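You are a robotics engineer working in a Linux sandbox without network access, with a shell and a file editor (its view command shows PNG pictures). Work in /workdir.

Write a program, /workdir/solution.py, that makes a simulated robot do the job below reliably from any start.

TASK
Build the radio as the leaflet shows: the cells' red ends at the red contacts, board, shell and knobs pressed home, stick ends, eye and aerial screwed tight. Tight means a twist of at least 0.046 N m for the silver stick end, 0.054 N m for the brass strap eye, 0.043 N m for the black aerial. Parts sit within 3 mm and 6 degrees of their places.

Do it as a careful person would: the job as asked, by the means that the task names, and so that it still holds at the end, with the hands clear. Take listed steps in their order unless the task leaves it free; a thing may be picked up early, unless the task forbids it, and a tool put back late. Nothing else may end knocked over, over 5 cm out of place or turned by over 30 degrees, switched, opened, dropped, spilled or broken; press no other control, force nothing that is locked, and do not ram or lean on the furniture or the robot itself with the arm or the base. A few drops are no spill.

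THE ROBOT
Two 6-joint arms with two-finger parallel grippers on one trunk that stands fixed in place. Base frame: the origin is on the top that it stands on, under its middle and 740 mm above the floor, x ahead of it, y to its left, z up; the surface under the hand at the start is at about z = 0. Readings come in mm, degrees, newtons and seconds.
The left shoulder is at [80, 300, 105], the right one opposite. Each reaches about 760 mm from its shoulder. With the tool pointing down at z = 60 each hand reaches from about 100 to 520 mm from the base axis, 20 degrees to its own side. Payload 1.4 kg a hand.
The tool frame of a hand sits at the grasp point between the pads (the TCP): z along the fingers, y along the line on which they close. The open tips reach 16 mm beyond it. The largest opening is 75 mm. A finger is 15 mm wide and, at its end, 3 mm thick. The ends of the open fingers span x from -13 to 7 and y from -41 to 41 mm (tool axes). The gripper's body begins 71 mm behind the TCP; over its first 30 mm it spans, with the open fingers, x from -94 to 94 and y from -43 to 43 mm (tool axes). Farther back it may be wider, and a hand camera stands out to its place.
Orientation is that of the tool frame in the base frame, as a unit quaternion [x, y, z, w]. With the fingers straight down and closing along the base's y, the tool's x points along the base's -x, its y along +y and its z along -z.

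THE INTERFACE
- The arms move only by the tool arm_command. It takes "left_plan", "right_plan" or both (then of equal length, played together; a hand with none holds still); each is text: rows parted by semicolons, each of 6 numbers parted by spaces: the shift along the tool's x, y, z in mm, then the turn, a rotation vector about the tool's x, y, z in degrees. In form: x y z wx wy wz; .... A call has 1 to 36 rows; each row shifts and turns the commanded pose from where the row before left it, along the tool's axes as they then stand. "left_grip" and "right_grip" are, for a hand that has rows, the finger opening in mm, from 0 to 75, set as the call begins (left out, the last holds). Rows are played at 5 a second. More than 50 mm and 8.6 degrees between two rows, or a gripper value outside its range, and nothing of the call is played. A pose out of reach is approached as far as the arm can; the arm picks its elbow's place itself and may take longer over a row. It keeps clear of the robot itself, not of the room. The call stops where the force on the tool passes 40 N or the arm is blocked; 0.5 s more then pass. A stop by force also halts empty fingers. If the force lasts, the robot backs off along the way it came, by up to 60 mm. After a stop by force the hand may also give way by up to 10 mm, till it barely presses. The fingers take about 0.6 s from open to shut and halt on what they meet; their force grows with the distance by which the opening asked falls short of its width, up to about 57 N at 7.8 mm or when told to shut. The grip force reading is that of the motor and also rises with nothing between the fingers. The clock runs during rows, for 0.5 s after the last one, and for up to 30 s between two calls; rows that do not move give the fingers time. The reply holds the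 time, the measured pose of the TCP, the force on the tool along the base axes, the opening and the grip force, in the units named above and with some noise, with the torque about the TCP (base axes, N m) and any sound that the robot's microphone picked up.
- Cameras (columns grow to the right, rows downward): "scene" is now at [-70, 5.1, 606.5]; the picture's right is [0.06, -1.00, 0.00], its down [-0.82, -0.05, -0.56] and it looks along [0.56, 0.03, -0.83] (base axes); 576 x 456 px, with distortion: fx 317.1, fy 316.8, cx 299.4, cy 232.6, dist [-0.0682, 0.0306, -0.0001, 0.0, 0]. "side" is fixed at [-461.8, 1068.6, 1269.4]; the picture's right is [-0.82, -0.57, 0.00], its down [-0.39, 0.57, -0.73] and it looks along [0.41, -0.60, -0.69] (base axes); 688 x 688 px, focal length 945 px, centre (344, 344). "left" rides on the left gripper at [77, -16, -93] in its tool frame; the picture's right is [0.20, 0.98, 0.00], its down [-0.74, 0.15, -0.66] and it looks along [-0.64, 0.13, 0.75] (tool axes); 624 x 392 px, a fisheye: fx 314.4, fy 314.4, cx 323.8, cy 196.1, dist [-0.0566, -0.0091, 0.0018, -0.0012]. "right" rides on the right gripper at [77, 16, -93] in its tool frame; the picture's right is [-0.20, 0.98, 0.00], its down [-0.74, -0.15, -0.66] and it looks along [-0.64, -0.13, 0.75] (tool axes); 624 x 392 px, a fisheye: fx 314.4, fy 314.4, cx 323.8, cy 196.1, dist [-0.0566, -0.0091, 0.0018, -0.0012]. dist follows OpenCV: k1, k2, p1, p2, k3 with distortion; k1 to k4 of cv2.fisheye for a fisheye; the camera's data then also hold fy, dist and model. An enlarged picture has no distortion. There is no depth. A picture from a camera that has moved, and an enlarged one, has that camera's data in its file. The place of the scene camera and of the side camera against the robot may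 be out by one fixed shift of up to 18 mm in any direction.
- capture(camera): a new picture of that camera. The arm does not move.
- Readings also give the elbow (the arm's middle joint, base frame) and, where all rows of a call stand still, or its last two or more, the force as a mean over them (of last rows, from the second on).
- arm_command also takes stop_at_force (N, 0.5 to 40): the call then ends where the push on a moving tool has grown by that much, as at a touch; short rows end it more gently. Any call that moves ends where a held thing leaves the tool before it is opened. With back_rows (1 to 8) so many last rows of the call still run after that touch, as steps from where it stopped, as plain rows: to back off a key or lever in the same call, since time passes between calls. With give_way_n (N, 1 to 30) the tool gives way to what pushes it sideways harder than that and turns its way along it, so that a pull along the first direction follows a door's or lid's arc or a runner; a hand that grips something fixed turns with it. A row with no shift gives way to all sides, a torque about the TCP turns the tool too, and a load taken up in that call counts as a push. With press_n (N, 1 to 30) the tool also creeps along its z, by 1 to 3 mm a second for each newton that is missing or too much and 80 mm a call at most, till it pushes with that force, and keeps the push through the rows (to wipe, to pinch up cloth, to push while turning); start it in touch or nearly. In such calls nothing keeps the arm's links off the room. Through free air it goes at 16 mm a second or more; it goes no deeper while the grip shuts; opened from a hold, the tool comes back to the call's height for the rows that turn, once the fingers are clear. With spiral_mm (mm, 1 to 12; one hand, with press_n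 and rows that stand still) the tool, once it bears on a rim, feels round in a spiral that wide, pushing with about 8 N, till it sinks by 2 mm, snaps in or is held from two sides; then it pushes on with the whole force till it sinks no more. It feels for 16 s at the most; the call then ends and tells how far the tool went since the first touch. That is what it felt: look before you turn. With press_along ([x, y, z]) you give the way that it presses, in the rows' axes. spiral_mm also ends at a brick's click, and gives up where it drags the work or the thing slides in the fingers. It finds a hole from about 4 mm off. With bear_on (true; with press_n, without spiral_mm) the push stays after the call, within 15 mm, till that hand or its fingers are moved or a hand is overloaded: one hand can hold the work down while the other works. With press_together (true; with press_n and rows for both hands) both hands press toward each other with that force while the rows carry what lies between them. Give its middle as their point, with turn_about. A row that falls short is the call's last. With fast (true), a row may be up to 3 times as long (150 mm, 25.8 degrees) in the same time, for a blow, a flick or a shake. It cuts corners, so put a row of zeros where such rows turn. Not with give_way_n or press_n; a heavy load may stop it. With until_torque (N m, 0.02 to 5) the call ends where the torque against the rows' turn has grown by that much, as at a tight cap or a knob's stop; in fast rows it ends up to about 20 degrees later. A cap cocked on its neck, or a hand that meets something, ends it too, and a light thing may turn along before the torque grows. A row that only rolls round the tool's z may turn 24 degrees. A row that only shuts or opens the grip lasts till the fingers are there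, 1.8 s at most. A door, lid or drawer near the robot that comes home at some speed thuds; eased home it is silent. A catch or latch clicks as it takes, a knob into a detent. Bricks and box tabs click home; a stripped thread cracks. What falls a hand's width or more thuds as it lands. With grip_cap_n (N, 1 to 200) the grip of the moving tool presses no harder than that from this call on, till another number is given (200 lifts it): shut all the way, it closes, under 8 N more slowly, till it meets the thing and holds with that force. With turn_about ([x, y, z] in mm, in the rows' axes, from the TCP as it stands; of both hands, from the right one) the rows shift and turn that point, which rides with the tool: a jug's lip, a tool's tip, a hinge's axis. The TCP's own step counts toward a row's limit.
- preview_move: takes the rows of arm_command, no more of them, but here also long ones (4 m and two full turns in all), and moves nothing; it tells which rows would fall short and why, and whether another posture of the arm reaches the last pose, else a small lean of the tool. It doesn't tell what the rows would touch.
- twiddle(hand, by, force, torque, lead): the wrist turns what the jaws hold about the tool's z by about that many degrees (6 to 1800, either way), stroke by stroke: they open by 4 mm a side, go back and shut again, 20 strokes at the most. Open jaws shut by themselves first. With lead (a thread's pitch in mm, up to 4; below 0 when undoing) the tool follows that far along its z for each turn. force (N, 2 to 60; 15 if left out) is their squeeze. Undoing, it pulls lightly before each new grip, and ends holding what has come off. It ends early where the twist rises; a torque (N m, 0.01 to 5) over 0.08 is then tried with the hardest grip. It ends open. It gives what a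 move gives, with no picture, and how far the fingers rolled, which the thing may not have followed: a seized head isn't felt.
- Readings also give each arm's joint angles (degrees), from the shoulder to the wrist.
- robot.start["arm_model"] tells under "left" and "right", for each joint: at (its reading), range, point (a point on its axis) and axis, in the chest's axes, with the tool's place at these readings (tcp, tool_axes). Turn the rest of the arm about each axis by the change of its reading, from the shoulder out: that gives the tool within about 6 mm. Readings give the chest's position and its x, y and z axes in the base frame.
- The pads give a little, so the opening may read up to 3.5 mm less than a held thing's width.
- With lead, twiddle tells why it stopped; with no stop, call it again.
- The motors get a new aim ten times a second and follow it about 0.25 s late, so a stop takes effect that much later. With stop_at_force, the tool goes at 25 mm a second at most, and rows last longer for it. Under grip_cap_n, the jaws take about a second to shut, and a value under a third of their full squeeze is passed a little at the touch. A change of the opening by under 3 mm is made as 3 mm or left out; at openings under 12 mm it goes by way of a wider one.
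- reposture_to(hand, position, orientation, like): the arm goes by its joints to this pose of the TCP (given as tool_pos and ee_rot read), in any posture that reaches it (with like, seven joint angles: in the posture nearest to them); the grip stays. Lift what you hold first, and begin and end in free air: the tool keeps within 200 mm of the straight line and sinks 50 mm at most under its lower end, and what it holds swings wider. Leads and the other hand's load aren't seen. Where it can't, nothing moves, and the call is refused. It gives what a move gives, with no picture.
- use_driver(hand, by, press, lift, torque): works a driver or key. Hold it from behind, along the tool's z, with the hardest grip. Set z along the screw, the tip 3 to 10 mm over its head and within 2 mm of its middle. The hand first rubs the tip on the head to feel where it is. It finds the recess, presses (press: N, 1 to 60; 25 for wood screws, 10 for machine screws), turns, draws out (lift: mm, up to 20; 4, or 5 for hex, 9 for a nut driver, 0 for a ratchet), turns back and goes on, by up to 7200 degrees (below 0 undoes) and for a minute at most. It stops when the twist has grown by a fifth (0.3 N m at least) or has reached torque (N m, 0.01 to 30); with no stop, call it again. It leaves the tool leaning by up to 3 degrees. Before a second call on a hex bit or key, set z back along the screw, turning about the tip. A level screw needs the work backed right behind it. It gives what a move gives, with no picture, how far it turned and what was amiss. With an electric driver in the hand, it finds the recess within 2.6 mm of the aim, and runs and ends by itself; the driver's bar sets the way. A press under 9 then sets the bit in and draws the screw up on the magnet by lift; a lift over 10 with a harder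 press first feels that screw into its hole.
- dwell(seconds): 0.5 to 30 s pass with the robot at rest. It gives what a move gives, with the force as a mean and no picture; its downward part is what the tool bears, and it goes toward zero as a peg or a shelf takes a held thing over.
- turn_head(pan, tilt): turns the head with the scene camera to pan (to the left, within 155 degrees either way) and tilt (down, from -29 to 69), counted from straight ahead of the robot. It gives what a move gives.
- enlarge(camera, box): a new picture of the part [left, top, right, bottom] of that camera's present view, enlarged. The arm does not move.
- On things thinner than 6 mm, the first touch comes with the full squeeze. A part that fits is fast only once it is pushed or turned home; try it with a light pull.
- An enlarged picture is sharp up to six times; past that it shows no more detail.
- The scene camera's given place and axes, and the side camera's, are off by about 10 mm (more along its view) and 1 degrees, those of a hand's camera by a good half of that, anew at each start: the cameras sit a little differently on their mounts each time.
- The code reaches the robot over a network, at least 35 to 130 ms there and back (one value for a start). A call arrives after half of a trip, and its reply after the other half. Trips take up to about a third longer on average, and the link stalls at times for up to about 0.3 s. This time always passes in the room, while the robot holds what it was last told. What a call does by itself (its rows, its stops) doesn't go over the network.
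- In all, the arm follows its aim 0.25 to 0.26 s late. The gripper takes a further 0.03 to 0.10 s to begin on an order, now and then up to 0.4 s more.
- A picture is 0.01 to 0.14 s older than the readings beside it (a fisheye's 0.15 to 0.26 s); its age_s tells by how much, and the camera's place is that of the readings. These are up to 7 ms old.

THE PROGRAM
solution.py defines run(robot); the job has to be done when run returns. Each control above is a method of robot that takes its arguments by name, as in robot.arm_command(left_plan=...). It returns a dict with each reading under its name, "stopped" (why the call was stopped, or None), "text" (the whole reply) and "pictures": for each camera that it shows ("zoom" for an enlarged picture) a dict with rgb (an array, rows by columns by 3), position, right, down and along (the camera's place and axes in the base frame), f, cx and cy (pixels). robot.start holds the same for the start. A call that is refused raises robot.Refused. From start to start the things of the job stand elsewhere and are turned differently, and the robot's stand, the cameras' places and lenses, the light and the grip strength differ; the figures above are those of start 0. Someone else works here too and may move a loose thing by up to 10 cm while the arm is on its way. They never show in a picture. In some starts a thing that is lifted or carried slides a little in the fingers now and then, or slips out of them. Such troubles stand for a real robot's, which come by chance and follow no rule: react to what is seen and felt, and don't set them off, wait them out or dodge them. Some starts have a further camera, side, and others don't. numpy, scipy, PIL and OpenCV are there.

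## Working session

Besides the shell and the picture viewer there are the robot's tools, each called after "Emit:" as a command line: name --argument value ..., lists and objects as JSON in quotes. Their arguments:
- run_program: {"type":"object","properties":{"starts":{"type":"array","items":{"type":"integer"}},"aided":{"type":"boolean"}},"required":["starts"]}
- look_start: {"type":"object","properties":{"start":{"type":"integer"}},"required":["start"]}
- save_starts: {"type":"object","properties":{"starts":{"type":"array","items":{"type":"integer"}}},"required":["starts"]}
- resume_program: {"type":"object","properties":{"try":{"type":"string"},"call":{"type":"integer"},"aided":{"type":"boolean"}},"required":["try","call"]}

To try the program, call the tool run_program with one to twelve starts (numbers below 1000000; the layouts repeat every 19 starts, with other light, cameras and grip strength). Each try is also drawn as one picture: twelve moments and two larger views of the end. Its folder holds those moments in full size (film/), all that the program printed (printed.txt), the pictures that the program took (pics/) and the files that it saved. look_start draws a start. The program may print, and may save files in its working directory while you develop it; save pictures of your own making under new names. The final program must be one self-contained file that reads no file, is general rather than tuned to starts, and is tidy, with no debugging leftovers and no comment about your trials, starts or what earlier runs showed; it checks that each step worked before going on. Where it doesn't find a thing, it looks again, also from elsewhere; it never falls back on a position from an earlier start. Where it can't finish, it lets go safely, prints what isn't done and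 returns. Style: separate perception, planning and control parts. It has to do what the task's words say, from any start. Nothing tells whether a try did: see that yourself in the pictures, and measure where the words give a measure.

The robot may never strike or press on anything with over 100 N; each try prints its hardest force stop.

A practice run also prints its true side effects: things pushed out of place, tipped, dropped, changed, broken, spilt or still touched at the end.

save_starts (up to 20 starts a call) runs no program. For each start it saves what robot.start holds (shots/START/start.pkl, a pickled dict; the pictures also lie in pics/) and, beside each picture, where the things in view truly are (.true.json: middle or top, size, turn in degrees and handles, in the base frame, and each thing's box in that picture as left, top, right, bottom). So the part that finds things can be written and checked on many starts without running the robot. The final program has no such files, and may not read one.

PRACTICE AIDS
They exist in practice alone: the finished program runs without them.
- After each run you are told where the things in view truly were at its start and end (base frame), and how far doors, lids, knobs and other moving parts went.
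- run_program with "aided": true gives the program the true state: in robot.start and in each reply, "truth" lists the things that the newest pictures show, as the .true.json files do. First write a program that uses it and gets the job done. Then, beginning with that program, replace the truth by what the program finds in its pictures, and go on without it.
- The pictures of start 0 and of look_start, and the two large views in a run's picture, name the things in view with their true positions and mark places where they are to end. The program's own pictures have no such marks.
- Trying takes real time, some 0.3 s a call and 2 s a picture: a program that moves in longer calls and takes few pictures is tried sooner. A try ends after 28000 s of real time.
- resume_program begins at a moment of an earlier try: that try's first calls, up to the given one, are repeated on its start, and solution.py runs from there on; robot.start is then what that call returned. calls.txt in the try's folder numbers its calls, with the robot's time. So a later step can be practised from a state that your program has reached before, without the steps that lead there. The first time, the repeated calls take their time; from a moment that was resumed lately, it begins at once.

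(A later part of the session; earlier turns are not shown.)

```bash
cd /workdir; cat src/n_skills.py
```

```text
# ======================================================================
# Control: skills
# ======================================================================

GRIP_FORCE = 45.0
SCREW_GRIP = 60.0
TIGHT = 2.5       # a thread is tightened to so many times the twist that is asked
POISE = 2.7       # a load is aimed from this height over the mouth of its guides
SHUNNED = 8.0     # the price put on a pose of the tool that has failed
SEEN = 0.33       # the least score at which a part counts as seen
GLIMPSED = 0.18   # under this score, what is between the fingers is not the part as it was expected


@dataclass
class Load:
    """A part in a hand."""
    part: Part
    hand: Hand
    T: np.ndarray  # its pose in the tool's frame
    width: float   # the opening that the fingers read on it
    planned: Grasp
    score: float = 0.0  # of its last sighting

    @property
    def grasp(self):
        """The grasp as it has turned out."""
        T = nearest_twin(self.part.kind.spins, self.T, inverse(self.planned.T))
        return replace(self.planned, T=inverse(T))

    @property
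    def has_shifted(self):
        change = step_between(self.planned.T, self.grasp.T)
        return norm(change[:3]) > 3 or norm(change[3:]) > 5


class Builder:
    def __init__(self, robot):
        self.rig = Rig(robot)
        self.bench = None
        self.load = None
        self.prices = []

    @contextlib.contextmanager
    def shunning(self, arm, tool):
        """Puts a price on a pose of the tool if what is tried with it fails."""
        try:
            yield
        except Setback:
            self.prices.append((arm, tool, SHUNNED))
            raise

    # ---- getting about

    def park(self, hand):
        """Folds the arm back, out of the way of the other and of the scene camera."""
        if hand.parked:
            return
        swing = 0 if hand.arm.side == 'right' else -20
        ready, folded = np.array([swing, -5, 95, 62, 90, 0.0]), np.array([swing, -35, 95, 45, 90, 100.0])
        stretches = [between(hand.joints, ready)]
        if self.bench:
            stretches = self.route(hand, hand.arm.forward(ready), hand.width)
        hand.follow(stretches[:-1] + [np.vstack([stretches[-1], between(ready, folded)])])
        hand.parked = True

    def park_both(self):
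        for hand in self.rig.hands.values():
            self.park(hand)

    def call_out(self, arm):
        """The hand of this arm, with the other one parked."""
        for other in self.rig.hands:
            if other is not arm:
                self.park(self.rig.hands[other])
        return self.rig.hands[arm]

    def route(self, hand, goal, opening):
        load = None
        if self.load:
            shape = self.load.part.kind.shape
            load = apply(self.load.T, np.vstack([shape.edges[::len(shape.edges) // 80 + 1, :3], shape.corners()[::4]]))
        stretches = plan_route(hand.arm, hand.T, goal, self.bench.heights(), opening, load)
        if stretches is None:
            raise Setback('there is no clear way')
        return stretches

    def travel(self, hand, goal, opening=None):
        hand.follow(self.route(hand, goal, hand.width if opening is None else opening), opening)

    # ---- getting to know the bench and the arms

    def overviews(self, radio):
        """Pictures of all the table around the radio, from the scene camera."""
        return [self.rig.scene_picture((x, radio[1, 3] + y, MAT_TOP), 150) for x in (150, 310, 470) for y in range(-440, 441, 220)]

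    def find_back_shell(self):
        rig = self.rig
        for head in (None, (15, 55), (-15, 55), (0, 45)):
            if head:
                rig.turn_head(*head)
            eye, along = rig.scene_camera[:3, 3], rig.scene_camera[:3, 2]
            guess = pose(eye + along * (MAT_TOP - eye[2]) / along[2], rot_z(-90))
            fit = find_radio(rig.scene_picture(guess[:3, 3], 380), guess, 240, range(-24, 25, 6), 1.5)
            fit = find_radio(rig.scene_picture(fit.T[:3, 3], 150), fit.T, 15, (-2, 0, 2), 1.5)
            if fit.support > 0.5:
                return fit.T
        raise Setback('the back shell is not in sight')

    def find_bench(self):
        """Finds the back shell, the mat, the leaflet and the mast, and sets the scene camera's pose right by them."""
        rig, seen = self.rig, self.find_back_shell()
        radio = rig.calibration.rough_radio = pose(np.r_[seen[:2, 3], MAT_TOP], rot_z(heading(seen[:, 0])))
        rig.scene_camera = radio @ inverse(seen) @ rig.scene_camera
        pictures = self.overviews(radio)
        fit = fit_shape(pictures, Shape(3.0).add(MAT).add(BACK), radio, belief(radio, 5, 1),
                        [picture.hiders for picture in pictures], (8, 4, 2))
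        rig.scene_camera = radio @ inverse(fit.T) @ rig.scene_camera
        self.bench = Bench(list(rig.hands), radio)
        guess = radio @ LEAFLET_PLACE @ pose(20 * Y)
        fit = find_leaflet(rig.scene_picture(apply(guess, (0, 80, 125)), 420), guess)
        if fit.support > 0.3:
            self.bench.leaflet = LEAFLET_STAND, fit.T
        fit = find_mast(rig.scene_picture(45 * Z, 110))
        if fit.support > 0.4:
            self.bench.mast = fit.T

    def calibrate(self, arm, views=7):
        """Learns the errors of an arm by looking at the back shell from several postures."""
        hand, calibration, heights = self.call_out(arm), self.rig.calibration, self.bench.heights()
        postures = viewing_postures(arm, calibration.mount(arm), calibration.radio[:3, 3], (210, 430), heights)
        slopes = calibration.slopes(arm, postures)
        hand.follow([between(hand.joints, np.array([10, -5, 95, 62, 90, 0.0]))])
        self.sight_fingers(hand)
        good = 0
        for _ in range(min(3 * views, len(postures))):
            worth = calibration.doubt(slopes) - np.abs(postures - hand.joints).max(axis=1) / 150
            k = worth.argmax()
            stretches = plan_route(arm, hand.T, arm.forward(postures[k]), heights, 75)
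            postures, slopes = np.delete(postures, k, 0), np.delete(slopes, k, 0)
            if stretches is None:
                continue
            hand.follow(stretches)
            picture = hand.picture(calibration.radio[:3, 3], 135 if good else 170)
            fit = find_radio(picture, calibration.radio, 45 if good < 3 else 15, (-5, -2.5, 0, 2.5, 5), 3 if good < 3 else 1)
            if fit.support > 0.55:
                calibration.add_view(arm, picture.read, picture.T, fit)
                good += 1
            if good == views:
                change = calibration.radio @ inverse(self.bench.radio)
                self.rig.scene_camera = change @ self.rig.scene_camera
                return self.bench.move_frame(change)
        raise Setback(f'the {arm.side} hand cannot make out the back shell')

    def sight_fingers(self, hand):
        calibration, pictures, openings = self.rig.calibration, [], []
        for opening in (24, 75):
            hand.grip(opening)
            hand.play([np.zeros(6)])
            picture = hand.picture(apply(hand.T, (-5, 0, -10)), 30 + opening / 2)
            picture.T = calibration.stated_mounts[hand.arm]
            pictures.append(picture)
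            openings.append(round(2 * hand.width) / 2)
        for fit in find_fingers(pictures, openings):
            if fit.support > 0.5:
                calibration.add_view(hand.arm, None, pictures[0].T, fit)

    # ---- finding the parts

    def survey(self):
        """Makes sure of the loose parts with the scene camera, and looks for those whose places are unknown."""
        bench, view = self.bench, self.rig.scene_picture
        self.park_both()
        bench.confirm(view)
        if bench.lost():
            self.verify(bench.search(view, self.overviews(bench.radio)))
            self.hunt()
        if bench.lost():
            self.park_both()
            bench.search(view, self.overviews(bench.radio))

    def verify(self, parts):
        """Has a closer look at parts that were seen but faintly, and forgets those that are not there."""
        for part in parts:
            with contextlib.suppress(Setback):
                self.look_at(self.peer_at(apply(part.T, part.kind.middle)), part, VERIFIED)
            part.last_T = None

    def peer_at(self, point):
        """Brings the nearer hand to where its camera sees a point. Returns that hand."""
        for arm in sorted(self.rig.hands, key=lambda arm: norm(arm.base - point)):
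            postures = viewing_postures(arm, self.rig.calibration.mount(arm), point, (190, 380), self.bench.heights())
            if len(postures):
                hand = self.call_out(arm)
                self.travel(hand, arm.forward(postures[norm(postures - hand.joints).argmin()]), 75)
                return hand
        raise Setback('no hand can look there')

    def hunt(self):
        """Looks all over the table with the hands' cameras until no part is missing."""
        bench = self.bench
        spots = [(x, bench.radio[1, 3] + y, MAT_TOP) for y in (0, 200, 400, -200, -400) for x in (160, 400)]
        for spot in [*bench.last_seen, *np.array(spots)]:
            if not bench.lost():
                return
            with contextlib.suppress(Setback):
                hand = self.peer_at(spot)
                self.verify(bench.search(hand.picture, [hand.picture(spot, 170)]))
        bench.misses.clear()

    def choose(self, kind, seat):
        """The loose part of this kind that is easiest to get to the seat."""
        if not self.bench.loose(kind):
            self.survey()
        parts = self.bench.loose(kind)
        if not parts:
            raise Setback(f'no {kind.name} is in sight')
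        if len(parts) == 1:
            return parts[0]
        legs = [plan_leg(part, self.bench.seat_pose(kind, seat), self.bench, self.prices) for part in parts]
        return parts[np.argmin([leg.cost if leg else np.inf for leg in legs])]

    # ---- taking a part

    def look_at(self, hand, part, least=SEEN):
        """Measures how a part lies. Under the least score it looks again, and wider."""
        kind, centre, reach = part.kind, apply(part.T, part.kind.middle), 12
        picture = hand.picture(centre, kind.radius + reach + 8)
        hiders = self.bench.hiders(picture, centre, kind.radius, part)
        sighting = fit_resting(picture, kind, part.T, self.bench.ground(kind), hiders)
        if sighting.score < 0.65 or not part.sure:
            sighting.score += 0.04 * part.sure
            sighting = best_of([sighting, self.bench.sight(picture, part, centre, reach)])
        if sighting.score < least:
            self.rig.call('dwell', seconds=1)
            sighting = self.bench.sight(hand.picture(centre, kind.radius + 45), part, centre, 35)
            if sighting.score < max(FOUND, least) or not self.bench.has_room(kind, sighting.T, part):
                self.bench.miss(part)
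                raise Setback(f'the {kind.name} is not where it was')
        part.T, part.sure = sighting.T, True

    def line_up(self, part, seat, aside=False):
        """Brings a hand over the part, looking and planning until both agree. Returns the leg to make."""
        staying = []
        for looks in range(8):
            leg = plan_leg(part, self.bench.seat_pose(part.kind, seat), self.bench, self.prices + staying, aside)
            if leg is None:
                self.make_way(part, aside)
                continue
            hand, hover = self.call_out(leg.arm), drawn_back(leg.take, HOVER)
            miss = step_between(hand.T, hover)
            if staying and norm(miss[:3]) < 7 and norm(miss[3:]) < 9:
                return leg
            with self.shunning(leg.arm, leg.take):
                self.travel(hand, hover, min(75, leg.grasp.width + 24))
            planned = part.T
            self.look_at(hand, part)
            take = nearest_twin(part.kind.spins, part.T, planned) @ inverse(planned) @ leg.take
            change = step_between(leg.take, take)
            if looks > 1 and norm(change[:3]) < 2 and norm(change[3:]) < 3:
                return replace(leg, take=take)
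            staying = [(leg.arm, leg.take, -3.0 - 2 * looks)]
        raise Setback(f'the hand does not come to rest over the {part.kind.name}')

    def make_way(self, part, is_obstacle):
        """Has a closer look at a part that no hand can get at, or else moves a neighbour away from it."""
        centre = apply(part.T, part.kind.middle)
        if not part.sure:
            return self.look_at(self.peer_at(centre), part)
        obstacle = None if is_obstacle else obstacle_to(part, self.bench, self.prices)
        if obstacle is None:
            part.sure = False
            raise Setback(f'no hand can get the {part.kind.name} to its seat')
        self.bench.reserved.append(centre)
        leg = self.line_up(obstacle, 0, aside=True)
        self.take(obstacle, leg)
        self.set_down(0, leg.put)

    def close_on(self, part, hand, grasp, goal):
        """Shuts the fingers on a part that lies between them, and makes sure that it is the part."""
        hand.creep_to(goal)
        hand.grip(0, grip_cap_n=GRIP_FORCE)
        if grasp.width - 4.5 < hand.width < grasp.width + 0.5:
            centred = stepped(goal, step_between(goal, hand.T) * (1, 0, 1, 0, 1, 0))
            self.load = Load(part, hand, inverse(centred) @ part.T, hand.width, grasp)
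            self.look_at_load(tolerances=(5, 5, 0.4))
        if not self.load or self.load.score < GLIMPSED:
            self.load, part.sure = None, False
            hand.grip(grasp.width + 2 * grasp.gap)
            raise Setback(f'the fingers did not close on the {part.kind.name}')
        part.T = None

    def take(self, part, leg):
        hand, grasp, goal = self.rig.hands[leg.arm], leg.grasp, leg.take
        with self.shunning(leg.arm, goal):
            hand.go_straight(drawn_back(goal, 30), grasp.width + 2 * grasp.gap)
            if grasp.gap < TAKE_GAP:
                hand.ease_to(drawn_back(goal, 15))
                hand.creep_to(drawn_back(goal, 15))
            if hand.ease_to(drawn_back(goal, 1)) or norm((hand.T - goal)[:3, 3]) > 9:
                raise Setback(f'something is in the way of the {part.kind.name}')
            self.close_on(part, hand, grasp, goal)
            for _ in range(2 * leg.last):
                if abs(step_between(grasp.T, self.load.grasp.T)[0]) > max(2.2, 0.12 * grasp.width):
                    self.let_go(grasp.gap)
                    self.close_on(part, hand, grasp, nearest_twin(part.kind.spins, part.T, hand.T @ inverse(grasp.T)) @ grasp.T)
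            hand.go_straight(shifted(hand.T, LIFT * Z))

    def feel_load(self):
        """Forgets the load if the fingers have shut past it."""
        load = self.load
        if load and load.hand.width < load.width - 3:
            self.load, self.bench.last_seen = None, [np.r_[load.hand.T[:2, 3], MAT_TOP]]
            raise Setback(f'the {load.part.kind.name} has slipped out')
< truncated lines 316-318 >
...rt lies in the fingers. Returns the picture."""
        self.feel_load()
        load, kind = self.load, self.load.part.kind
        picture = load.hand.picture(apply(load.hand.T @ load.T, kind.middle), max(kind.radius + 8, radius))
        sighting = fit_held(picture, kind, picture.tool @ load.T, tolerances)
        load.score = sighting.score
        if sighting.score > SEEN:
            load.T = inverse(picture.tool) @ sighting.T
        return picture

    def let_go(self, gap=RELEASE_GAP):
        load, self.load = self.load, None
        load.part.T = load.hand.T @ load.T
        load.hand.grip(load.planned.width + 2 * gap)

    def back_off(self, hand):
        """Draws the open hand back from a part as far as the arm reaches, or else lifts it."""
        postures = hand.line_to(drawn_back(hand.T, HOVER))[0]
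        try:
            hand.follow([postures[:max(1, np.argmin(np.r_[joint_margin(postures) > 1, False]))]], pace=15)
        except Setback:
            hand.rise(LIFT)

    # ---- putting it down

    def set_down(self, seat, put=None):
        """Sets the load on the table, with the tool at this pose if the load is still held as planned."""
        load = self.load
        hand, part = load.hand, load.part
        for _ in range(3):
            if put is None or load.has_shifted:
                load.planned = load.grasp
                put = plan_put(part.kind, hand.T @ load.T, hand.arm, load.grasp, self.bench.seat_pose(part.kind, seat),
                               self.bench, self.prices)
            with self.shunning(hand.arm, put):
                self.travel(hand, shifted(put, LIFT * Z))
            self.look_at_load()
            if not load.has_shifted:
                break
        points = underside(part.kind.shape, put @ load.T)
        drop = (points[:, 2] - self.bench.heights().floor(points)).min()
        hand.go_straight(shifted(put, (8 - drop) * Z))
        hand.ease_to(shifted(put, -drop * Z))
        self.let_go()
        part.T = come_to_rest(part.kind, part.T, self.bench.ground(part.kind))
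        self.back_off(hand)

    # ---- getting it into its guides

    def sight_radio(self, picture, point, without=None):
        """The radio's pose as this picture shows it around a point."""
        bench, hiders = self.bench, list(picture.hiders)
        if self.load:
            hiders.append((self.load.part.kind.shape, picture.tool @ self.load.T, -0.3))
        if without:
            hiders.append((without.kind.shape, without.T, -0.3))
        shape = Shape(1.5).add(BACK)
        for part in bench.placed(without):
            if part.seat is not None:
                shape.add(part.kind.shape, inverse(bench.radio) @ part.T)
        anchor = pose(apply(inverse(bench.radio), point))
        T = bench.radio @ anchor
        fit = fit_shape([picture], Shape(1.2).add(shape, inverse(anchor)), T, belief(T, (1.5, 1.5, 0.7), 0.25, 0.8),
                        [hiders], (3, 1.5, 0.8))
        return fit.T @ inverse(anchor) if fit.support > 0.4 and fit.length > 60 else bench.radio

    def sight_load(self, seat):
        """Looks at the load and the radio. Returns the load's pose and the nearest one that it would have on its seat."""
        load, kind = self.load, self.load.part.kind
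        radio = self.sight_radio(self.look_at_load(55), self.bench.seat_pose(kind, seat)[:3, 3])
        actual = load.hand.T @ load.T
        return actual, nearest_twin(kind.spins, radio @ kind.seats[seat], actual)

    def carry_over(self, seat, put=None):
        """Carries the load to over its seat; put is the tool's pose there, if the load is still held as planned."""
        load = self.load
        arm, kind, home = load.hand.arm, load.part.kind, self.bench.seat_pose(load.part.kind, seat)
        if put is None or load.has_shifted:
            load.planned = load.grasp
            staying = [(arm, shifted(load.hand.T, (home - load.hand.T @ load.T)[2, 3] * Z), -3.0)]
            access = Access([arm], kind, [home], self.bench.heights(), 'seat', self.prices + staying, [load.grasp])
            if access.costs.min() == np.inf:
                raise Setback(f'the {kind.name} has shifted too far in the fingers')
            put = access.tools[0, 0, 0]
        with self.shunning(arm, put):
            self.travel(load.hand, shifted(put, (kind.entry + kind.skirt + LIFT) * Z))

    def aim(self, seat, offset):
        """Brings the load, by sight, to just over the mouth of its guides, or this far off it. Returns that mouth."""
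        load = self.load
        hand, kind = load.hand, load.part.kind
        for looks in range(16):
            actual, home = self.sight_load(seat)
            mouth = shifted(home, offset + kind.entry * Z)
            askew = turn_vector(mouth[:3, :3] @ actual[:3, :3].T)
            spin = askew[2] * (abs(askew[2]) > 0.3 + 15 / kind.radius + looks ** 2 / 150)
            shares = hand.fine_moves(actual[:3, 3], (mouth - actual)[:3, 3], spin)[0] - (0, POISE, 0, 0)
            shares[1] *= abs(shares[1]) > 1.2
            if load.has_shifted:
                self.carry_over(seat)
            elif norm(shares[:3]) > 4.5 or norm(askew[:2]) > 1.5 + 0.1 * looks or abs(spin) > 3:
                height = max(POISE + 1.5, (actual - mouth)[2, 3] - LIFT)
                if hand.ease_to(shifted(mouth, height * Z) @ inverse(load.T)):
                    hand.go_straight(shifted(hand.T, 8 * Z))
            elif spin or np.abs(shares[:3]).max() > 0.4 + looks ** 2 / 100:
                hand.creep(actual[:3, 3], shares)
            else:
                return mouth
        raise Setback(f'the {kind.name} does not come to rest over its seat')

    def enter(self, mouth, forces):
        """Lowers the load until it is in, or has withstood each of these pushes.

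        At first the shoulder alone moves, which keeps the load on its line.
        """
        hand, kind = self.load.hand, self.load.part.kind
        point = (hand.T @ self.load.T)[:3, 3]
        shares, units = hand.fine_moves(point, mouth[:3, 3] - point)
        first = hand.joints + np.arange(1.2, shares[1] + 4.5, 1.2)[:, None] * units[1]
        inside = shifted(mouth, (kind.stop - kind.entry) * Z) @ inverse(self.load.T)
        goal = shifted(inside, -(0.5 if kind.spare else 3) * Z)
        path = np.vstack([first, hand.arm.backward(straight(hand.arm.forward(first[-1]), goal, 1.5)[1:])])
        for force in forces:
            if hand.T[2, 3] > inside[2, 3] + 1 + 0.1 * kind.entry and not self.rig.snapped:
                hand.feel_along(path[~(hand.arm.forward(path)[:, 2, 3] > hand.T[2, 3] - 0.5)], force)

    def insert(self, seat, put):
        """Carries the load to its seat and gets it into its guides, trying afresh wherever it is caught."""
        load = self.load
        hand, kind = load.hand, load.part.kind
        self.carry_over(seat, put)
        self.rig.heard, catches = '', []
        for _ in range(8):
            ray = (hand.T @ load.T - hand.T @ self.rig.calibration.mount(hand.arm))[:3, 3]
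            offset = next_aim(kind, catches, ray)
            self.enter(self.aim(seat, offset), kind.pushes)
            actual, home = self.sight_load(seat)
            miss = apply(actual, kind.middle) - apply(home, kind.middle)
            raised = np.cross(Z, turn_vector(actual[:3, :3] @ home[:3, :3].T))
            height = miss[2] + 0.4 * max(norm(raised) - 1.5, 0)
            if self.rig.snapped or has_entered(kind, height, catches) and norm(miss[:2]) < 5:
                return
            catches.append((offset, miss - kind.entry * Z, raised))
            lift = max(kind.entry + POISE - miss[2], 2.5) + kind.radius * np.radians(norm(raised))
            if lift < 5:
                hand.creep(actual[:3, 3], np.array([0, -lift, 0, 0]))
            else:
                hand.go_straight(shifted(hand.T, (lift + 2) * Z))
        self.prices.append((hand.arm, home @ inverse(load.T), SHUNNED))
        raise Setback(f'the {kind.name} does not go into its guides')

    # ---- making it fast

    def press_home(self, hand):
        """Pushes ever harder until a snap is heard. True if it was."""
        for force in (10, 16, 23, 30, 30):
            if not self.rig.snapped:
                hand.press(force, 1.2)
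        hand.ease_off()
        return self.rig.snapped

    def push_down(self, part):
        """Presses a part home with the shut fingertips."""
        top = apply(part.T, part.kind.crown)
        arm, tool = plan_push({arm: hand.joints for arm, hand in self.rig.hands.items()}, top, self.bench.heights())
        hand = self.call_out(arm)
        self.travel(hand, shifted(tool, (part.kind.stop + LIFT) * Z), 0)
        hand.ease_to(shifted(tool, (part.kind.stop + 8) * Z))
        self.rig.heard = ''
        hand.feel_to(shifted(tool, -2 * Z), 6)
        part.fast = self.press_home(hand)
        for radius in (3.5, 5.5):
            if part.kind is FRONT and not part.fast:
                hand.rub(8, radius)
                part.fast = self.press_home(hand)
        self.back_off(hand)
        if not part.fast:
            self.check(part, hand, tolerance=1.2)

    def start_thread(self):
        """Gives the load its first turn on the thread, under a light push."""
        hand, part = self.load.hand, self.load.part
        axis = (hand.T @ self.load.T)[:3, 3]
        postures, here = circling(hand.arm, hand.T, axis, self.bench.heights(), self.load.planned.width)
        if len(postures) - here < 50 and here > 4:
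            hand.twist(postures[here::-1], 2 * TIGHT * part.kind.torque)
            here = 0
        part.turned, _ = hand.twist(postures[here:], TIGHT * part.kind.torque, **hand.pushing(4))
        hand.ease_off()

    def stroke_for(self, arm, part, axis):
        """The postures through which an arm can turn a part that is on its thread at this axis."""
        T = pose(np.r_[axis[:2], part.T[2, 3]])
        return screwing_stroke(arm, part.kind, T, self.bench.heights(part))

    def tighten(self, hand, part, stroke):
        """Screws a part on, stroke by stroke, until its twist has twice in a row risen over what is asked."""
        kind, width, stops = part.kind, part.kind.holds[0].width, 0
        if len(stroke) < 10:
            raise Setback(f'there is no room to turn the {kind.name}')
        while stops < (2 if part.turned > 0.85 * THREAD_TURN else 4):
            here = np.abs(stroke[:, 5] - hand.joints[5]).argmin()
            hand.play(hand.rows([stroke[here::-1]], 42), width + 2 * TAKE_GAP)
            hand.grip(0, grip_cap_n=SCREW_GRIP)
            found = width - 4.5 < hand.width < width + 1.5
            turned, tight = hand.twist(stroke, TIGHT * kind.torque) if found else (0, False)
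            hand.grip(width + 2 * TAKE_GAP)
            part.turned += max(turned, 5)
            stops = stops + 1 if tight and turned < 25 else int(tight)
            if not found or part.turned > 2.5 * THREAD_TURN:
                part.loosen()
                raise Setback(f'the {kind.name} is not on its thread')
        part.fast = True
        self.back_off(hand)

    def fasten(self, seat):
        """Lets go of the inserted load, and makes it fast as far as the hand that brought it can."""
        hand, part, kind = self.load.hand, self.load.part, self.load.part.kind
        if kind.fastening == 'screw':
            self.start_thread()
        elif kind.fastening == 'press' and not kind.spare:
            self.press_home(hand)
        self.let_go()
        axis = part.T[:3, 3]
        part.T, part.seat = self.bench.seat_pose(kind, seat), seat
        if kind.fastening == 'screw':
            return self.tighten(hand, part, self.stroke_for(hand.arm, part, axis))
        part.fast = self.rig.snapped and kind.fastening == 'press'
        self.back_off(hand)
        if kind.fastening == 'set':
            self.check(part, hand)

    def finish(self, part):
        """Makes a part fast that already stands on its seat."""
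        if part.kind.fastening == 'press':
            return self.push_down(part)
        if part.kind.fastening == 'set':
            return self.check(part)
        arm = max(self.rig.hands, key=lambda arm: len(self.stroke_for(arm, part, part.T[:3, 3])))
        hand, stroke = self.call_out(arm), self.stroke_for(arm, part, part.T[:3, 3])
        if len(stroke):
            start = arm.forward(stroke[len(stroke) // 2])
            self.travel(hand, drawn_back(start, LIFT), part.kind.holds[0].width + 2 * TAKE_GAP)
            hand.ease_to(start)
        self.tighten(hand, part, stroke)

    # ---- checking and mending

    def sight_seated(self, view, part):
        """The step by which a part is off its seat in a picture that view takes, and the support for it."""
        kind, centre = part.kind, apply(part.T, part.kind.middle)
        picture = view(centre, max(kind.radius + 8, 50))
        hiders = self.bench.hiders(picture, centre, kind.radius, without=part)
        T = self.sight_radio(picture, part.T[:3, 3], part) @ inverse(self.bench.radio) @ part.T
        fit = fit_shape([picture], kind.shape, T, belief(T, (0.3, 0.3, 4), 1.5, 1), [hiders], (5, 2.5, 1))
        return np.r_[(fit.T - T)[:3, 3], angle_between(fit.T[:3, 2], T[:3, 2])], fit.support

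    def check(self, part, hand=None, tolerance=2.6):
        """Looks whether a part sits on its seat, from up to three sides; if not, it counts as loose again."""
        def views():
            if hand:
                yield hand.picture
            self.park_both()
            yield self.rig.scene_picture
            yield self.peer_at(part.T[:3, 3]).picture

        for view in views():
            off, support = self.sight_seated(view, part)
            if support > 0.5 and abs(off[2]) < tolerance and off[3] < 4:
                part.fast = True
                return
        part.loosen()
        raise Setback(f'the {part.kind.name} is not on its seat')

    def recover(self, seat):
        """Gets the hands empty and clear after a setback, and looks the table over."""
        if self.load:
            hand = self.load.hand
            hand.grip(0, grip_cap_n=GRIP_FORCE)
            self.feel_load()
            if hand.T[2, 3] < 90:
                with contextlib.suppress(Setback):
                    hand.rise(LIFT)
            self.look_at_load()
            self.set_down(seat)
        for hand in self.rig.hands.values():
            if not hand.parked and hand.T[2, 3] < 90:
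                if hand.reading('gripper_force') > 10:
                    hand.grip(hand.width + 2 * RELEASE_GAP)
                with contextlib.suppress(Setback):
                    self.back_off(hand)
        self.survey()

    def stand_clear(self):
        """Lowers a load until it rests, lets go of it, and folds the arms back."""
        if self.load:
            hand = self.load.hand
            hand.feel_to(shifted(hand.T, (MAT_TOP - hand.T[2, 3]) * Z), 6)
            self.let_go()
            self.back_off(hand)
        self.park_both()
```

```bash
cd /workdir; cat src/o_job.py; cat src/g_map.py; cat dev/tr.sh
```

```text
# ======================================================================
# The job
# ======================================================================

PATIENCE = 12  # so many setbacks are borne in one step


def open_steps(bench):
    """The (kind, seat) pairs that are not done yet, in the leaflet's order."""
    done = {(part.kind, part.seat) for part in bench.parts if part.fast} if bench else set()
    return [(kind, seat) for kind in LEAFLET_ORDER for seat in range(len(kind.seats)) if (kind, seat) not in done]


def get_ready(builder):
    for attempts_left in (2, 1, 0):
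        try:
            builder.park_both()
            builder.find_bench()
            for arm in builder.rig.hands:
                builder.calibrate(arm)
            return builder.survey()
        except Exception:
            if not attempts_left:
                raise


def build_in(builder, kind, seat):
    """Brings a part to this seat, by way of the table where it has to be taken anew, or else makes it fast there."""
    seated = [part for part in builder.bench.parts if part.seat is not None]
    for part in seated:
        if (part.kind, part.seat) == (kind, seat):
            return builder.finish(part)
    part = builder.choose(kind, seat)
    if kind is FRONT:
        for inner in seated:
            uncovered = kind.shape.distance((inverse(part.T) @ inner.T)[None, :3, 3])[0] > 60
            if inner.kind.fastening == 'set' and uncovered:
                builder.check(inner)
    for _ in range(6):
        leg = builder.line_up(part, seat)
        builder.take(part, leg)
        if leg.last:
            builder.insert(seat, leg.put)
            return builder.fasten(seat)
        builder.set_down(seat, leg.put)
    raise Setback(f'the {kind.name} does not come to lie so that it can be built in')


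def build(builder):
    setbacks, troubled = collections.Counter(), False
    while steps := open_steps(builder.bench):
        try:
            if troubled:
                builder.recover(steps[0][1])
            troubled = False
            build_in(builder, *steps[0])
        except Exception:
            setbacks[steps[0]] += 1
            if setbacks[steps[0]] > PATIENCE:
                raise
            troubled = True


def run(robot):
    builder = Builder(robot)
    try:
        get_ready(builder)
        build(builder)
    except Exception as trouble:
        print(f'Giving up: {trouble}.')
    for _ in range(3):
            builder.stand_clear()
    left = [kind.name for kind, _ in open_steps(builder.bench)]
    print(f'Not built in: {", ".join(left)}.' if left else 'The radio is built.')


# ======================================================================
# Perception: what stands where
# ======================================================================

CLEARLY_SEEN, VERIFIED, FOUND = 0.62, 0.46, 0.38  # scores of a sighting


class HeightMap:
    """The height of whatever stands on the table, in cells of a millimetre."""

    ORIGIN, SIZE = np.array([-150, -700]), (1000, 1550)
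    MARGINS = (1, 3, 6, 12, 18, 24)

    def __init__(self, things):
        """things lists (shape, pose) pairs."""
        self.heights = np.zeros(self.SIZE, np.float32)
        solids = [apply(T, corners) for shape, T in things for corners in shape.solids]
        for corners in sorted(solids, key=lambda c: c[:, 2].max()):
            outline = cv2.convexHull(np.round(16 * (corners[:, :2] - self.ORIGIN)[:, ::-1]).astype(np.int32))
            cv2.fillConvexPoly(self.heights, outline, float(corners[:, 2].max()), shift=4)

    @staticmethod
    def _disc(radius):
        return cv2.getStructuringElement(cv2.MORPH_ELLIPSE, (2 * radius + 1,) * 2)

    def _widened(self):
        layers = [self.heights]
        for growth in np.diff(np.r_[0, self.MARGINS]):
            layers.append(cv2.dilate(layers[-1], self._disc(growth)))
        return np.array(layers[1:])

    def _narrowed(self):
        return cv2.erode(self.heights, self._disc(2))

    def _cells(self, points):
        return tuple(np.clip((points[..., k] - self.ORIGIN[k] + 0.5).astype(int), 0, self.SIZE[k] - 1) for k in (0, 1))

    def height(self, points, level):
        """The greatest height within the margin of this level around each point."""
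        return self._widened[(np.minimum(level, len(self.MARGINS) - 1), *self._cells(points))]

    def floor(self, points):
        """The height of what is wide enough to carry a part at these points."""
        return self._narrowed[self._cells(points)]


@dataclass(eq=False)
class Part:
    kind: Kind
    T: np.ndarray = None  # None while it is in a hand or its place is unknown
    seat: int = None      # which of its kind's seats it has been put on
    sure: bool = True     # false until a hand's camera has seen how it lies
    fast: bool = False    # it is on its seat, and pressed home or screwed tight if it has to be
    turned: float = 0.0   # degrees by which it has been screwed on
    last_T: np.ndarray = None  # where it was lost from sight; that place is kept clear until it is found

    def lose(self):
        self.T, self.last_T = None, self.T

    def loosen(self):
        self.seat, self.fast, self.sure, self.turned = None, False, False, 0.0


class Bench:
    """The table with the arms, the radio, the leaflet and the parts."""

    def __init__(self, arms, radio):
        self.arms, self.radio = arms, radio
        self.mast = np.eye(4)
        self.leaflet = (leaflet_shape(760)[1], radio @ LEAFLET_PLACE)  # until it is found, wherever it might stand
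        self.parts = [Part(kind) for kind in LEAFLET_ORDER for _ in kind.seats]
        self.misses = []     # (kind, point) wherever a close look has not found what was expected
        self.reserved = []   # points near which nothing is to be set down
        self.last_seen = []  # the point at which a part was last lost from sight, if any

    def seat_pose(self, kind, seat):
        return self.radio @ kind.seats[seat]

    def placed(self, *without):
        return [part for part in self.parts if part.T is not None and part not in without]

    def loose(self, kind):
        return [part for part in self.placed() if part.kind is kind and part.seat is None]

    def move_frame(self, change):
        """Moves the fixed things, all of which were placed by the radio."""
        self.radio, self.mast = change @ self.radio, change @ self.mast
        self.leaflet = self.leaflet[0], change @ self.leaflet[1]

    def stand(self):
        """What the robot itself has standing on the table."""
        return [(MAST, self.mast)] + [(ARM_FOOT, pose(arm.base * (1, 1, 0))) for arm in self.arms]

    def heights(self, *without):
        fixed = [(MAT, self.radio), (BACK, self.radio), (WALLS, self.radio), self.leaflet, *self.stand()]
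        unseen = [(part.kind.shape, part.last_T) for part in self.parts if part.last_T is not None]
        return HeightMap(fixed + unseen + [(part.kind.shape, part.T) for part in self.placed(*without)])

    def ground(self, kind):
        """The heights of what a loose part of this kind can rest on."""
        if kind is FRONT:
            return HeightMap([(MAT, self.radio), (PERCH, self.radio)])
        seated = [(part.kind.shape, part.T) for part in self.placed() if part.seat is not None]
        return HeightMap([(MAT, self.radio), (BACK, self.radio)] + seated)

    def hiders(self, picture, point, radius, without=None):
        """What may stand between a picture's camera and a ball around this point."""
        def in_the_way(centre, size):
            sight = point - picture.eye
            along = np.clip((centre - picture.eye) @ sight / (sight @ sight), 0, 1)
            return norm(picture.eye + along * sight - centre) < size + radius
        things = [(part.kind.shape, part.T, 1.0) for part in self.placed(without)
                  if in_the_way(apply(part.T, part.kind.middle), part.kind.radius)]
        if without is not BACK and in_the_way(self.radio[:3, 3], 120):
            things.append((BACK, self.radio, 1.0))
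        if apply(inverse(self.leaflet[1]), point)[1] > -radius:
            things.append((*self.leaflet, 1.0))
        return things + picture.hiders

    def on_table(self, points):
        """For each point: is it on the part of the table where loose things can lie?"""
        x, y = apply(inverse(self.radio), points)[..., :2].T
        return (np.abs(x) < 600) & (y < 330) & (points[..., 0] > 30)

    def likely_places(self, pictures, kind):
        """Points at which the pictures have a patch that could be a part of this kind, the most telling first."""
        known = [(BACK, self.radio), (JIG, self.radio), self.leaflet] + [(part.kind.shape, part.T) for part in self.placed()]
        places = []
        for picture in pictures:
            pixels, strengths = colour_patches(picture, kind, known, self.stand() + [h[:2] for h in picture.hiders])
            points = picture.at_height(pixels, MAT_TOP + 10)
            places += [place for place, fine in zip(zip(strengths, points), self.on_table(points)) if fine]
        chosen = []
        for _, point in sorted(places, key=lambda place: -place[0]):
            if all(norm(point - other) > 0.7 * kind.radius for other in chosen):
                chosen.append(point)
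        return chosen

    def sight(self, picture, part, near, reach):
        """The best reading of a picture as this part, resting within reach of a point."""
        kind, ground = part.kind, self.ground(part.kind)
        hiders = self.hiders(picture, near, kind.radius, without=part)
        others = [(other.kind.shape, other.T) for other in self.placed(part)]
        sighting = locate(picture, kind, near, reach, ground, hiders, others)
        sighting.score *= min(1, share_in_view(picture, kind.shape, sighting.T, hiders) / 0.7)
        centre = apply(sighting.T, kind.middle)
        alike = np.reshape([apply(other.T, kind.middle) for other in self.placed(part) if other.kind is kind], (-1, 3))
        in_line = norm(np.cross(alike - centre, unit(centre - picture.eye))) < kind.holds[0].width / 2
        if in_line.any() or norm(centre - near) > reach + kind.radius + 30:
            sighting.score = 0.0
        return sighting

    def confirm(self, view):
        """Forgets the places of those loose parts that are no longer seen there. view(point, radius) takes a picture."""
        for part in [part for part in self.placed() if part.seat is None]:
            kind, centre = part.kind, apply(part.T, part.kind.middle)
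            picture = view(centre, 2 * kind.radius + 15)
            if share_in_view(picture, kind.shape, part.T, self.hiders(picture, centre, kind.radius, part)) > 0.5:
                sighting = self.sight(picture, part, centre, kind.radius / 2)
                if sighting.score < FOUND:
                    part.lose()
                elif norm(apply(sighting.T, kind.middle) - centre) > 5:
                    part.T, part.sure = sighting.T, False

    def search(self, view, overviews):
        """Finds the parts whose places are unknown, and returns those that it has seen but faintly.

        view(point, radius) takes a closer picture.
        """
        tried, faint = {}, []
        for count, least in ((2, CLEARLY_SEEN), (5, CLEARLY_SEEN), (14, FOUND)):
            for part in sorted(self.lost(), key=lambda part: SEARCH_ORDER.index(part.kind)):
                kind, best = part.kind, Sighting(None, least)
                for point in self.likely_places(overviews, kind)[:count]:
                    key = (kind, *np.round(point))
                    if key not in tried:
                        tried[key] = self.sight(view(point, 2 * kind.radius + 15), part, point, kind.radius / 2)
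                    if tried[key].score > best.score and self.has_room(kind, tried[key].T):
                        best = tried[key]
                    if best.score > CLEARLY_SEEN:
                        break
                if best.T is not None:
                    part.T, part.last_T, part.sure = best.T, None, False
                    faint += [part] * int(best.score < CLEARLY_SEEN)
        return faint

    def lost(self):
        return [part for part in self.parts if part.T is None]

    def miss(self, part):
        centre = apply(part.T, part.kind.middle)
        part.lose()
        self.misses.append((part.kind, centre))
        self.last_seen = [centre]

    def has_room(self, kind, T, without=None):
        """Can a part of this kind be at pose T, where no other is and where it has not been missed before?"""
        centre = apply(T, kind.middle)
        if any(missed is kind and norm(point - centre) < 12 for missed, point in self.misses):
            return False
        return all(part.kind.shape.distance(apply(inverse(part.T), centre[None]))[0] > 3 for part in self.placed(without))
#!/bin/bash
# tr.sh RUNDIR FROM TO [all]
awk -v a=$2 -v b=$3 '{n=substr($0,2,4)+0} n>=a && n<=b' runs/$1/trace.txt | sed -E 's/ ?\|? ?stops so far: [0-9]+, the hardest at [0-9]+ N//; s/\(the readings are from after the stop\); the commanded pose is now the measured one//g; s/\| stopped in row.*//' | grep -v "\] *park$" | { if [ -z "$4" ]; then grep -v " \. . arm_com [0-9]*  \[[^]]*\] F \[[^]]*\] w [0-9.]* [-0-9.]* *$" | grep -v "{'[a-z]*_grip': [0-9.]*} \[[^]]*\] F \[[^]]*\] w [0-9.]* [-0-9.]* *$"; else cat; fi; } | sed 's/np.float64//; s/array//; s/  */ /g' | cut -c1-${W:-230}
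```

```bash
cd /workdir; W=220 dev/tr.sh 028_start143 335 372 all | head -120
```

```text
[ 335 555.6] . l arm_com 6 {'stop_at_force': 15} [363.39 217.53 55.78] F [2.7, -0.3, 0.1] w 19.2 40.5 
[ 336 555.6] held switch 0.72 moved [-0.03 -0.01 -0.01] [-0.06 -0.34 -0.46] vs truth [ 1.2 -7. -4. ]
[ 336 555.6] radio seen off by [-0.13 -1.05 0.94] [ 0.17 -0.1 -0.07] 
[ 336 555.6] MISS switch [ 0.49 0.01 10.23] [ 0.41 0.24 -0.62]
[ 337 557.2] . l arm_com 2 [363.49 215.3 55.65] F [-1.1, 0.4, 0.0] w 19.2 40.8 
[ 338 557.2] held switch 0.74 moved [-0.01 -0. 0.01] [ 0.06 -0.19 -0.33] vs truth [ 1. -6.5 -4.1]
[ 338 557.2] radio seen off by [ 0.18 -0.31 0.85] [ 0.19 -0.07 0.1 ] 
[ 338 557.2] MISS switch [ 0.75 -1.3 10.2 ] [ 0.65 0.2 -1.06]
[ 339 558.7] . l arm_com 2 [363.68 216.34 54.95] F [2.5, -0.9, -1.2] w 19.2 40.7 
[ 340 559.7] . l arm_com 2 [363.68 217.79 55.36] F [-0.7, -0.6, -1.3] w 19.2 40.9 
[ 341 559.7] held switch 0.73 moved [0. 0.01 0.03] [ 0.07 -0.11 -0.23] vs truth [ 1.7 -6.9 -3.6]
[ 341 559.7] radio seen off by [ 0.28 -0.73 0.93] [ 0.12 -0.18 -0. ] 
[ 341 559.7] MISS switch [ 0.45 -0.03 9.8 ] [ 0.72 0.22 -0.26]
[ 342 561.1] . l arm_com 2 [363.37 216.43 55.74] F [2.3, 1.1, -0.5] w 19.2 40.9 
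[ 343 562.1] . l arm_com 2 [363.47 215.84 55.73] F [0.2, -0.1, -0.3] w 19.2 40.9 
[ 344 563.1] . l arm_com 2 [363.78 214.87 55.73] F [-1.3, 1.3, -1.0] w 19.2 40.4 
[ 345 563.1] held switch 0.74 moved [-0.01 -0.01 -0.01] [ 0.03 -0.05 -0.18] vs truth [ 1.1 -7.2 -4.1]
[ 345 563.1] radio seen off by [ 0.28 -0.43 0.82] [ 0.14 -0.07 0.07] 
[ 345 563.1] MISS switch [ 1.04 -1.68 10.31] [ 0.58 0.14 -0.53]
[ 346 564.6] . l arm_com 2 [363.87 216.33 55.82] F [1.2, -1.6, 0.3] w 19.2 40.8 
[ 347 565.6] . l arm_com 2 [363.28 216.51 56.57] F [-2.4, -0.2, -2.1] w 19.2 40.6 
[ 348 566.6] . l arm_com 2 [364.48 217.58 56.88] F [-2.4, 0.4, -1.1] w 19.2 40.6 
[ 349 566.6] held switch 0.78 moved [-0. 0.01 -0.01] [ 0.03 0.04 -0.09] vs truth [ 1.3 -7.1 -4.7]
[ 349 566.6] radio seen off by [ 0.2 -0.35 0.92] [ 0.17 -0.08 0.04] 
[ 349 566.6] MISS switch [ 1.21 -0.62 11.35] [ 0.63 0.51 -0.44]
[ 349 566.6] enter
[ 350 569.9] . l arm_com 13 {'stop_at_force': 7} [362.22 217.91 48.44] F [-2.9, 1.5, 1.0] w 19.2 40.7 stopped in row 11 (left hand): the force on the tool changed by as much as was asked; the commanded pose now lies on t
[ 351 571.4] . l arm_com 6 {'stop_at_force': 11} [362.4 218.84 48.61] F [-1.3, -0.3, 0.4] w 19.2 40.8 stopped in row 5 (left hand): the force on the tool changed by as much as was asked; the commanded pose now lies on th
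[ 352 573.3] . l arm_com 6 {'stop_at_force': 16} [361.49 218.37 48.17] F [-2.7, 0.6, 1.6] w 19.2 40.6 stopped in row 6 (left hand): the force on the tool changed by as much as was asked; the commanded pose now lies on th
[ 353 573.3] held switch 0.75 moved [-0.01 -0.02 0. ] [-0.09 -0.05 -0.08] vs truth [ 2.1 -5.8 -4.5]
[ 353 573.3] radio seen off by [0.55 0.85 0.52] [ 0.03 -0.01 0.29] 
[ 353 573.3] MISS switch [-1.45 0.32 3.1 ] [0.12 0.06 0.21]
[ 353 573.3] fasten 0
[ 354 574.6] . l arm_com 1 {'left_grip': 25.0} [361.49 217.98 47.97] F [-0.4, 0.0, 0.5] w 25.1 0.2 
[ 355 576.4] . l arm_com 6 [361.37 230.65 89.75] F [-0.3, -0.9, -1.5] w 25.1 0.0 
[ 355 576.4] check switch
[ 356 576.4] radio seen off by [ 0.32 -0.32 1.16] [ 0.35 -0.03 0.12] 
[ 356 576.4] seated switch [0.38 0.09 1.58 1.78] 0.48 seat vs truth [-0. 9. 1.1]
[ 357 584.4] . l arm_com 36 [335.39 357.84 439.18] F [-0.1, 0.0, 2.5] w 25.1 0.1 
[ 358 585.2] . l arm_com 1 [335.5 357.73 439.08] F [0.3, 0.8, 1.4] w 25.1 0.1 
[ 359 585.2] radio seen off by [-0.19 -0.3 0.16] [ 0.06 -0.15 -0.24] 
[ 359 585.2] seated switch [ 0.07 -0.2 0. 1.59] 0.22 seat vs truth [-0. 9. 1.1]
[ 360 588.7] . l arm_com 12 {'left_grip': 75.0} [297.46 250.09 230.36] F [0.5, 0.3, 2.2] w 75.1 0.1 
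[ 361 588.7] radio seen off by [-1. -0.13 1.45] [ 0.18 -0.04 -0.13] 
[ 361 588.7] seated switch [ 0.04 -0.1 3.25 1.59] 0.32 seat vs truth [-0. 9. 1.1]
[ 361 588.7] SETBACK check the switch is not on its seat
[ 361 588.7] SETBACK fasten the switch is not on its seat
[ 361 588.7] FAILED switch the switch is not on its seat
[ 361 588.7] recover 0
[ 361 588.7] survey
[ 362 595.8] . l arm_com 31 [334.57 358.1 438.8 ] F [-0.4, -0.1, -2.0] w 75.1 0.0 
```

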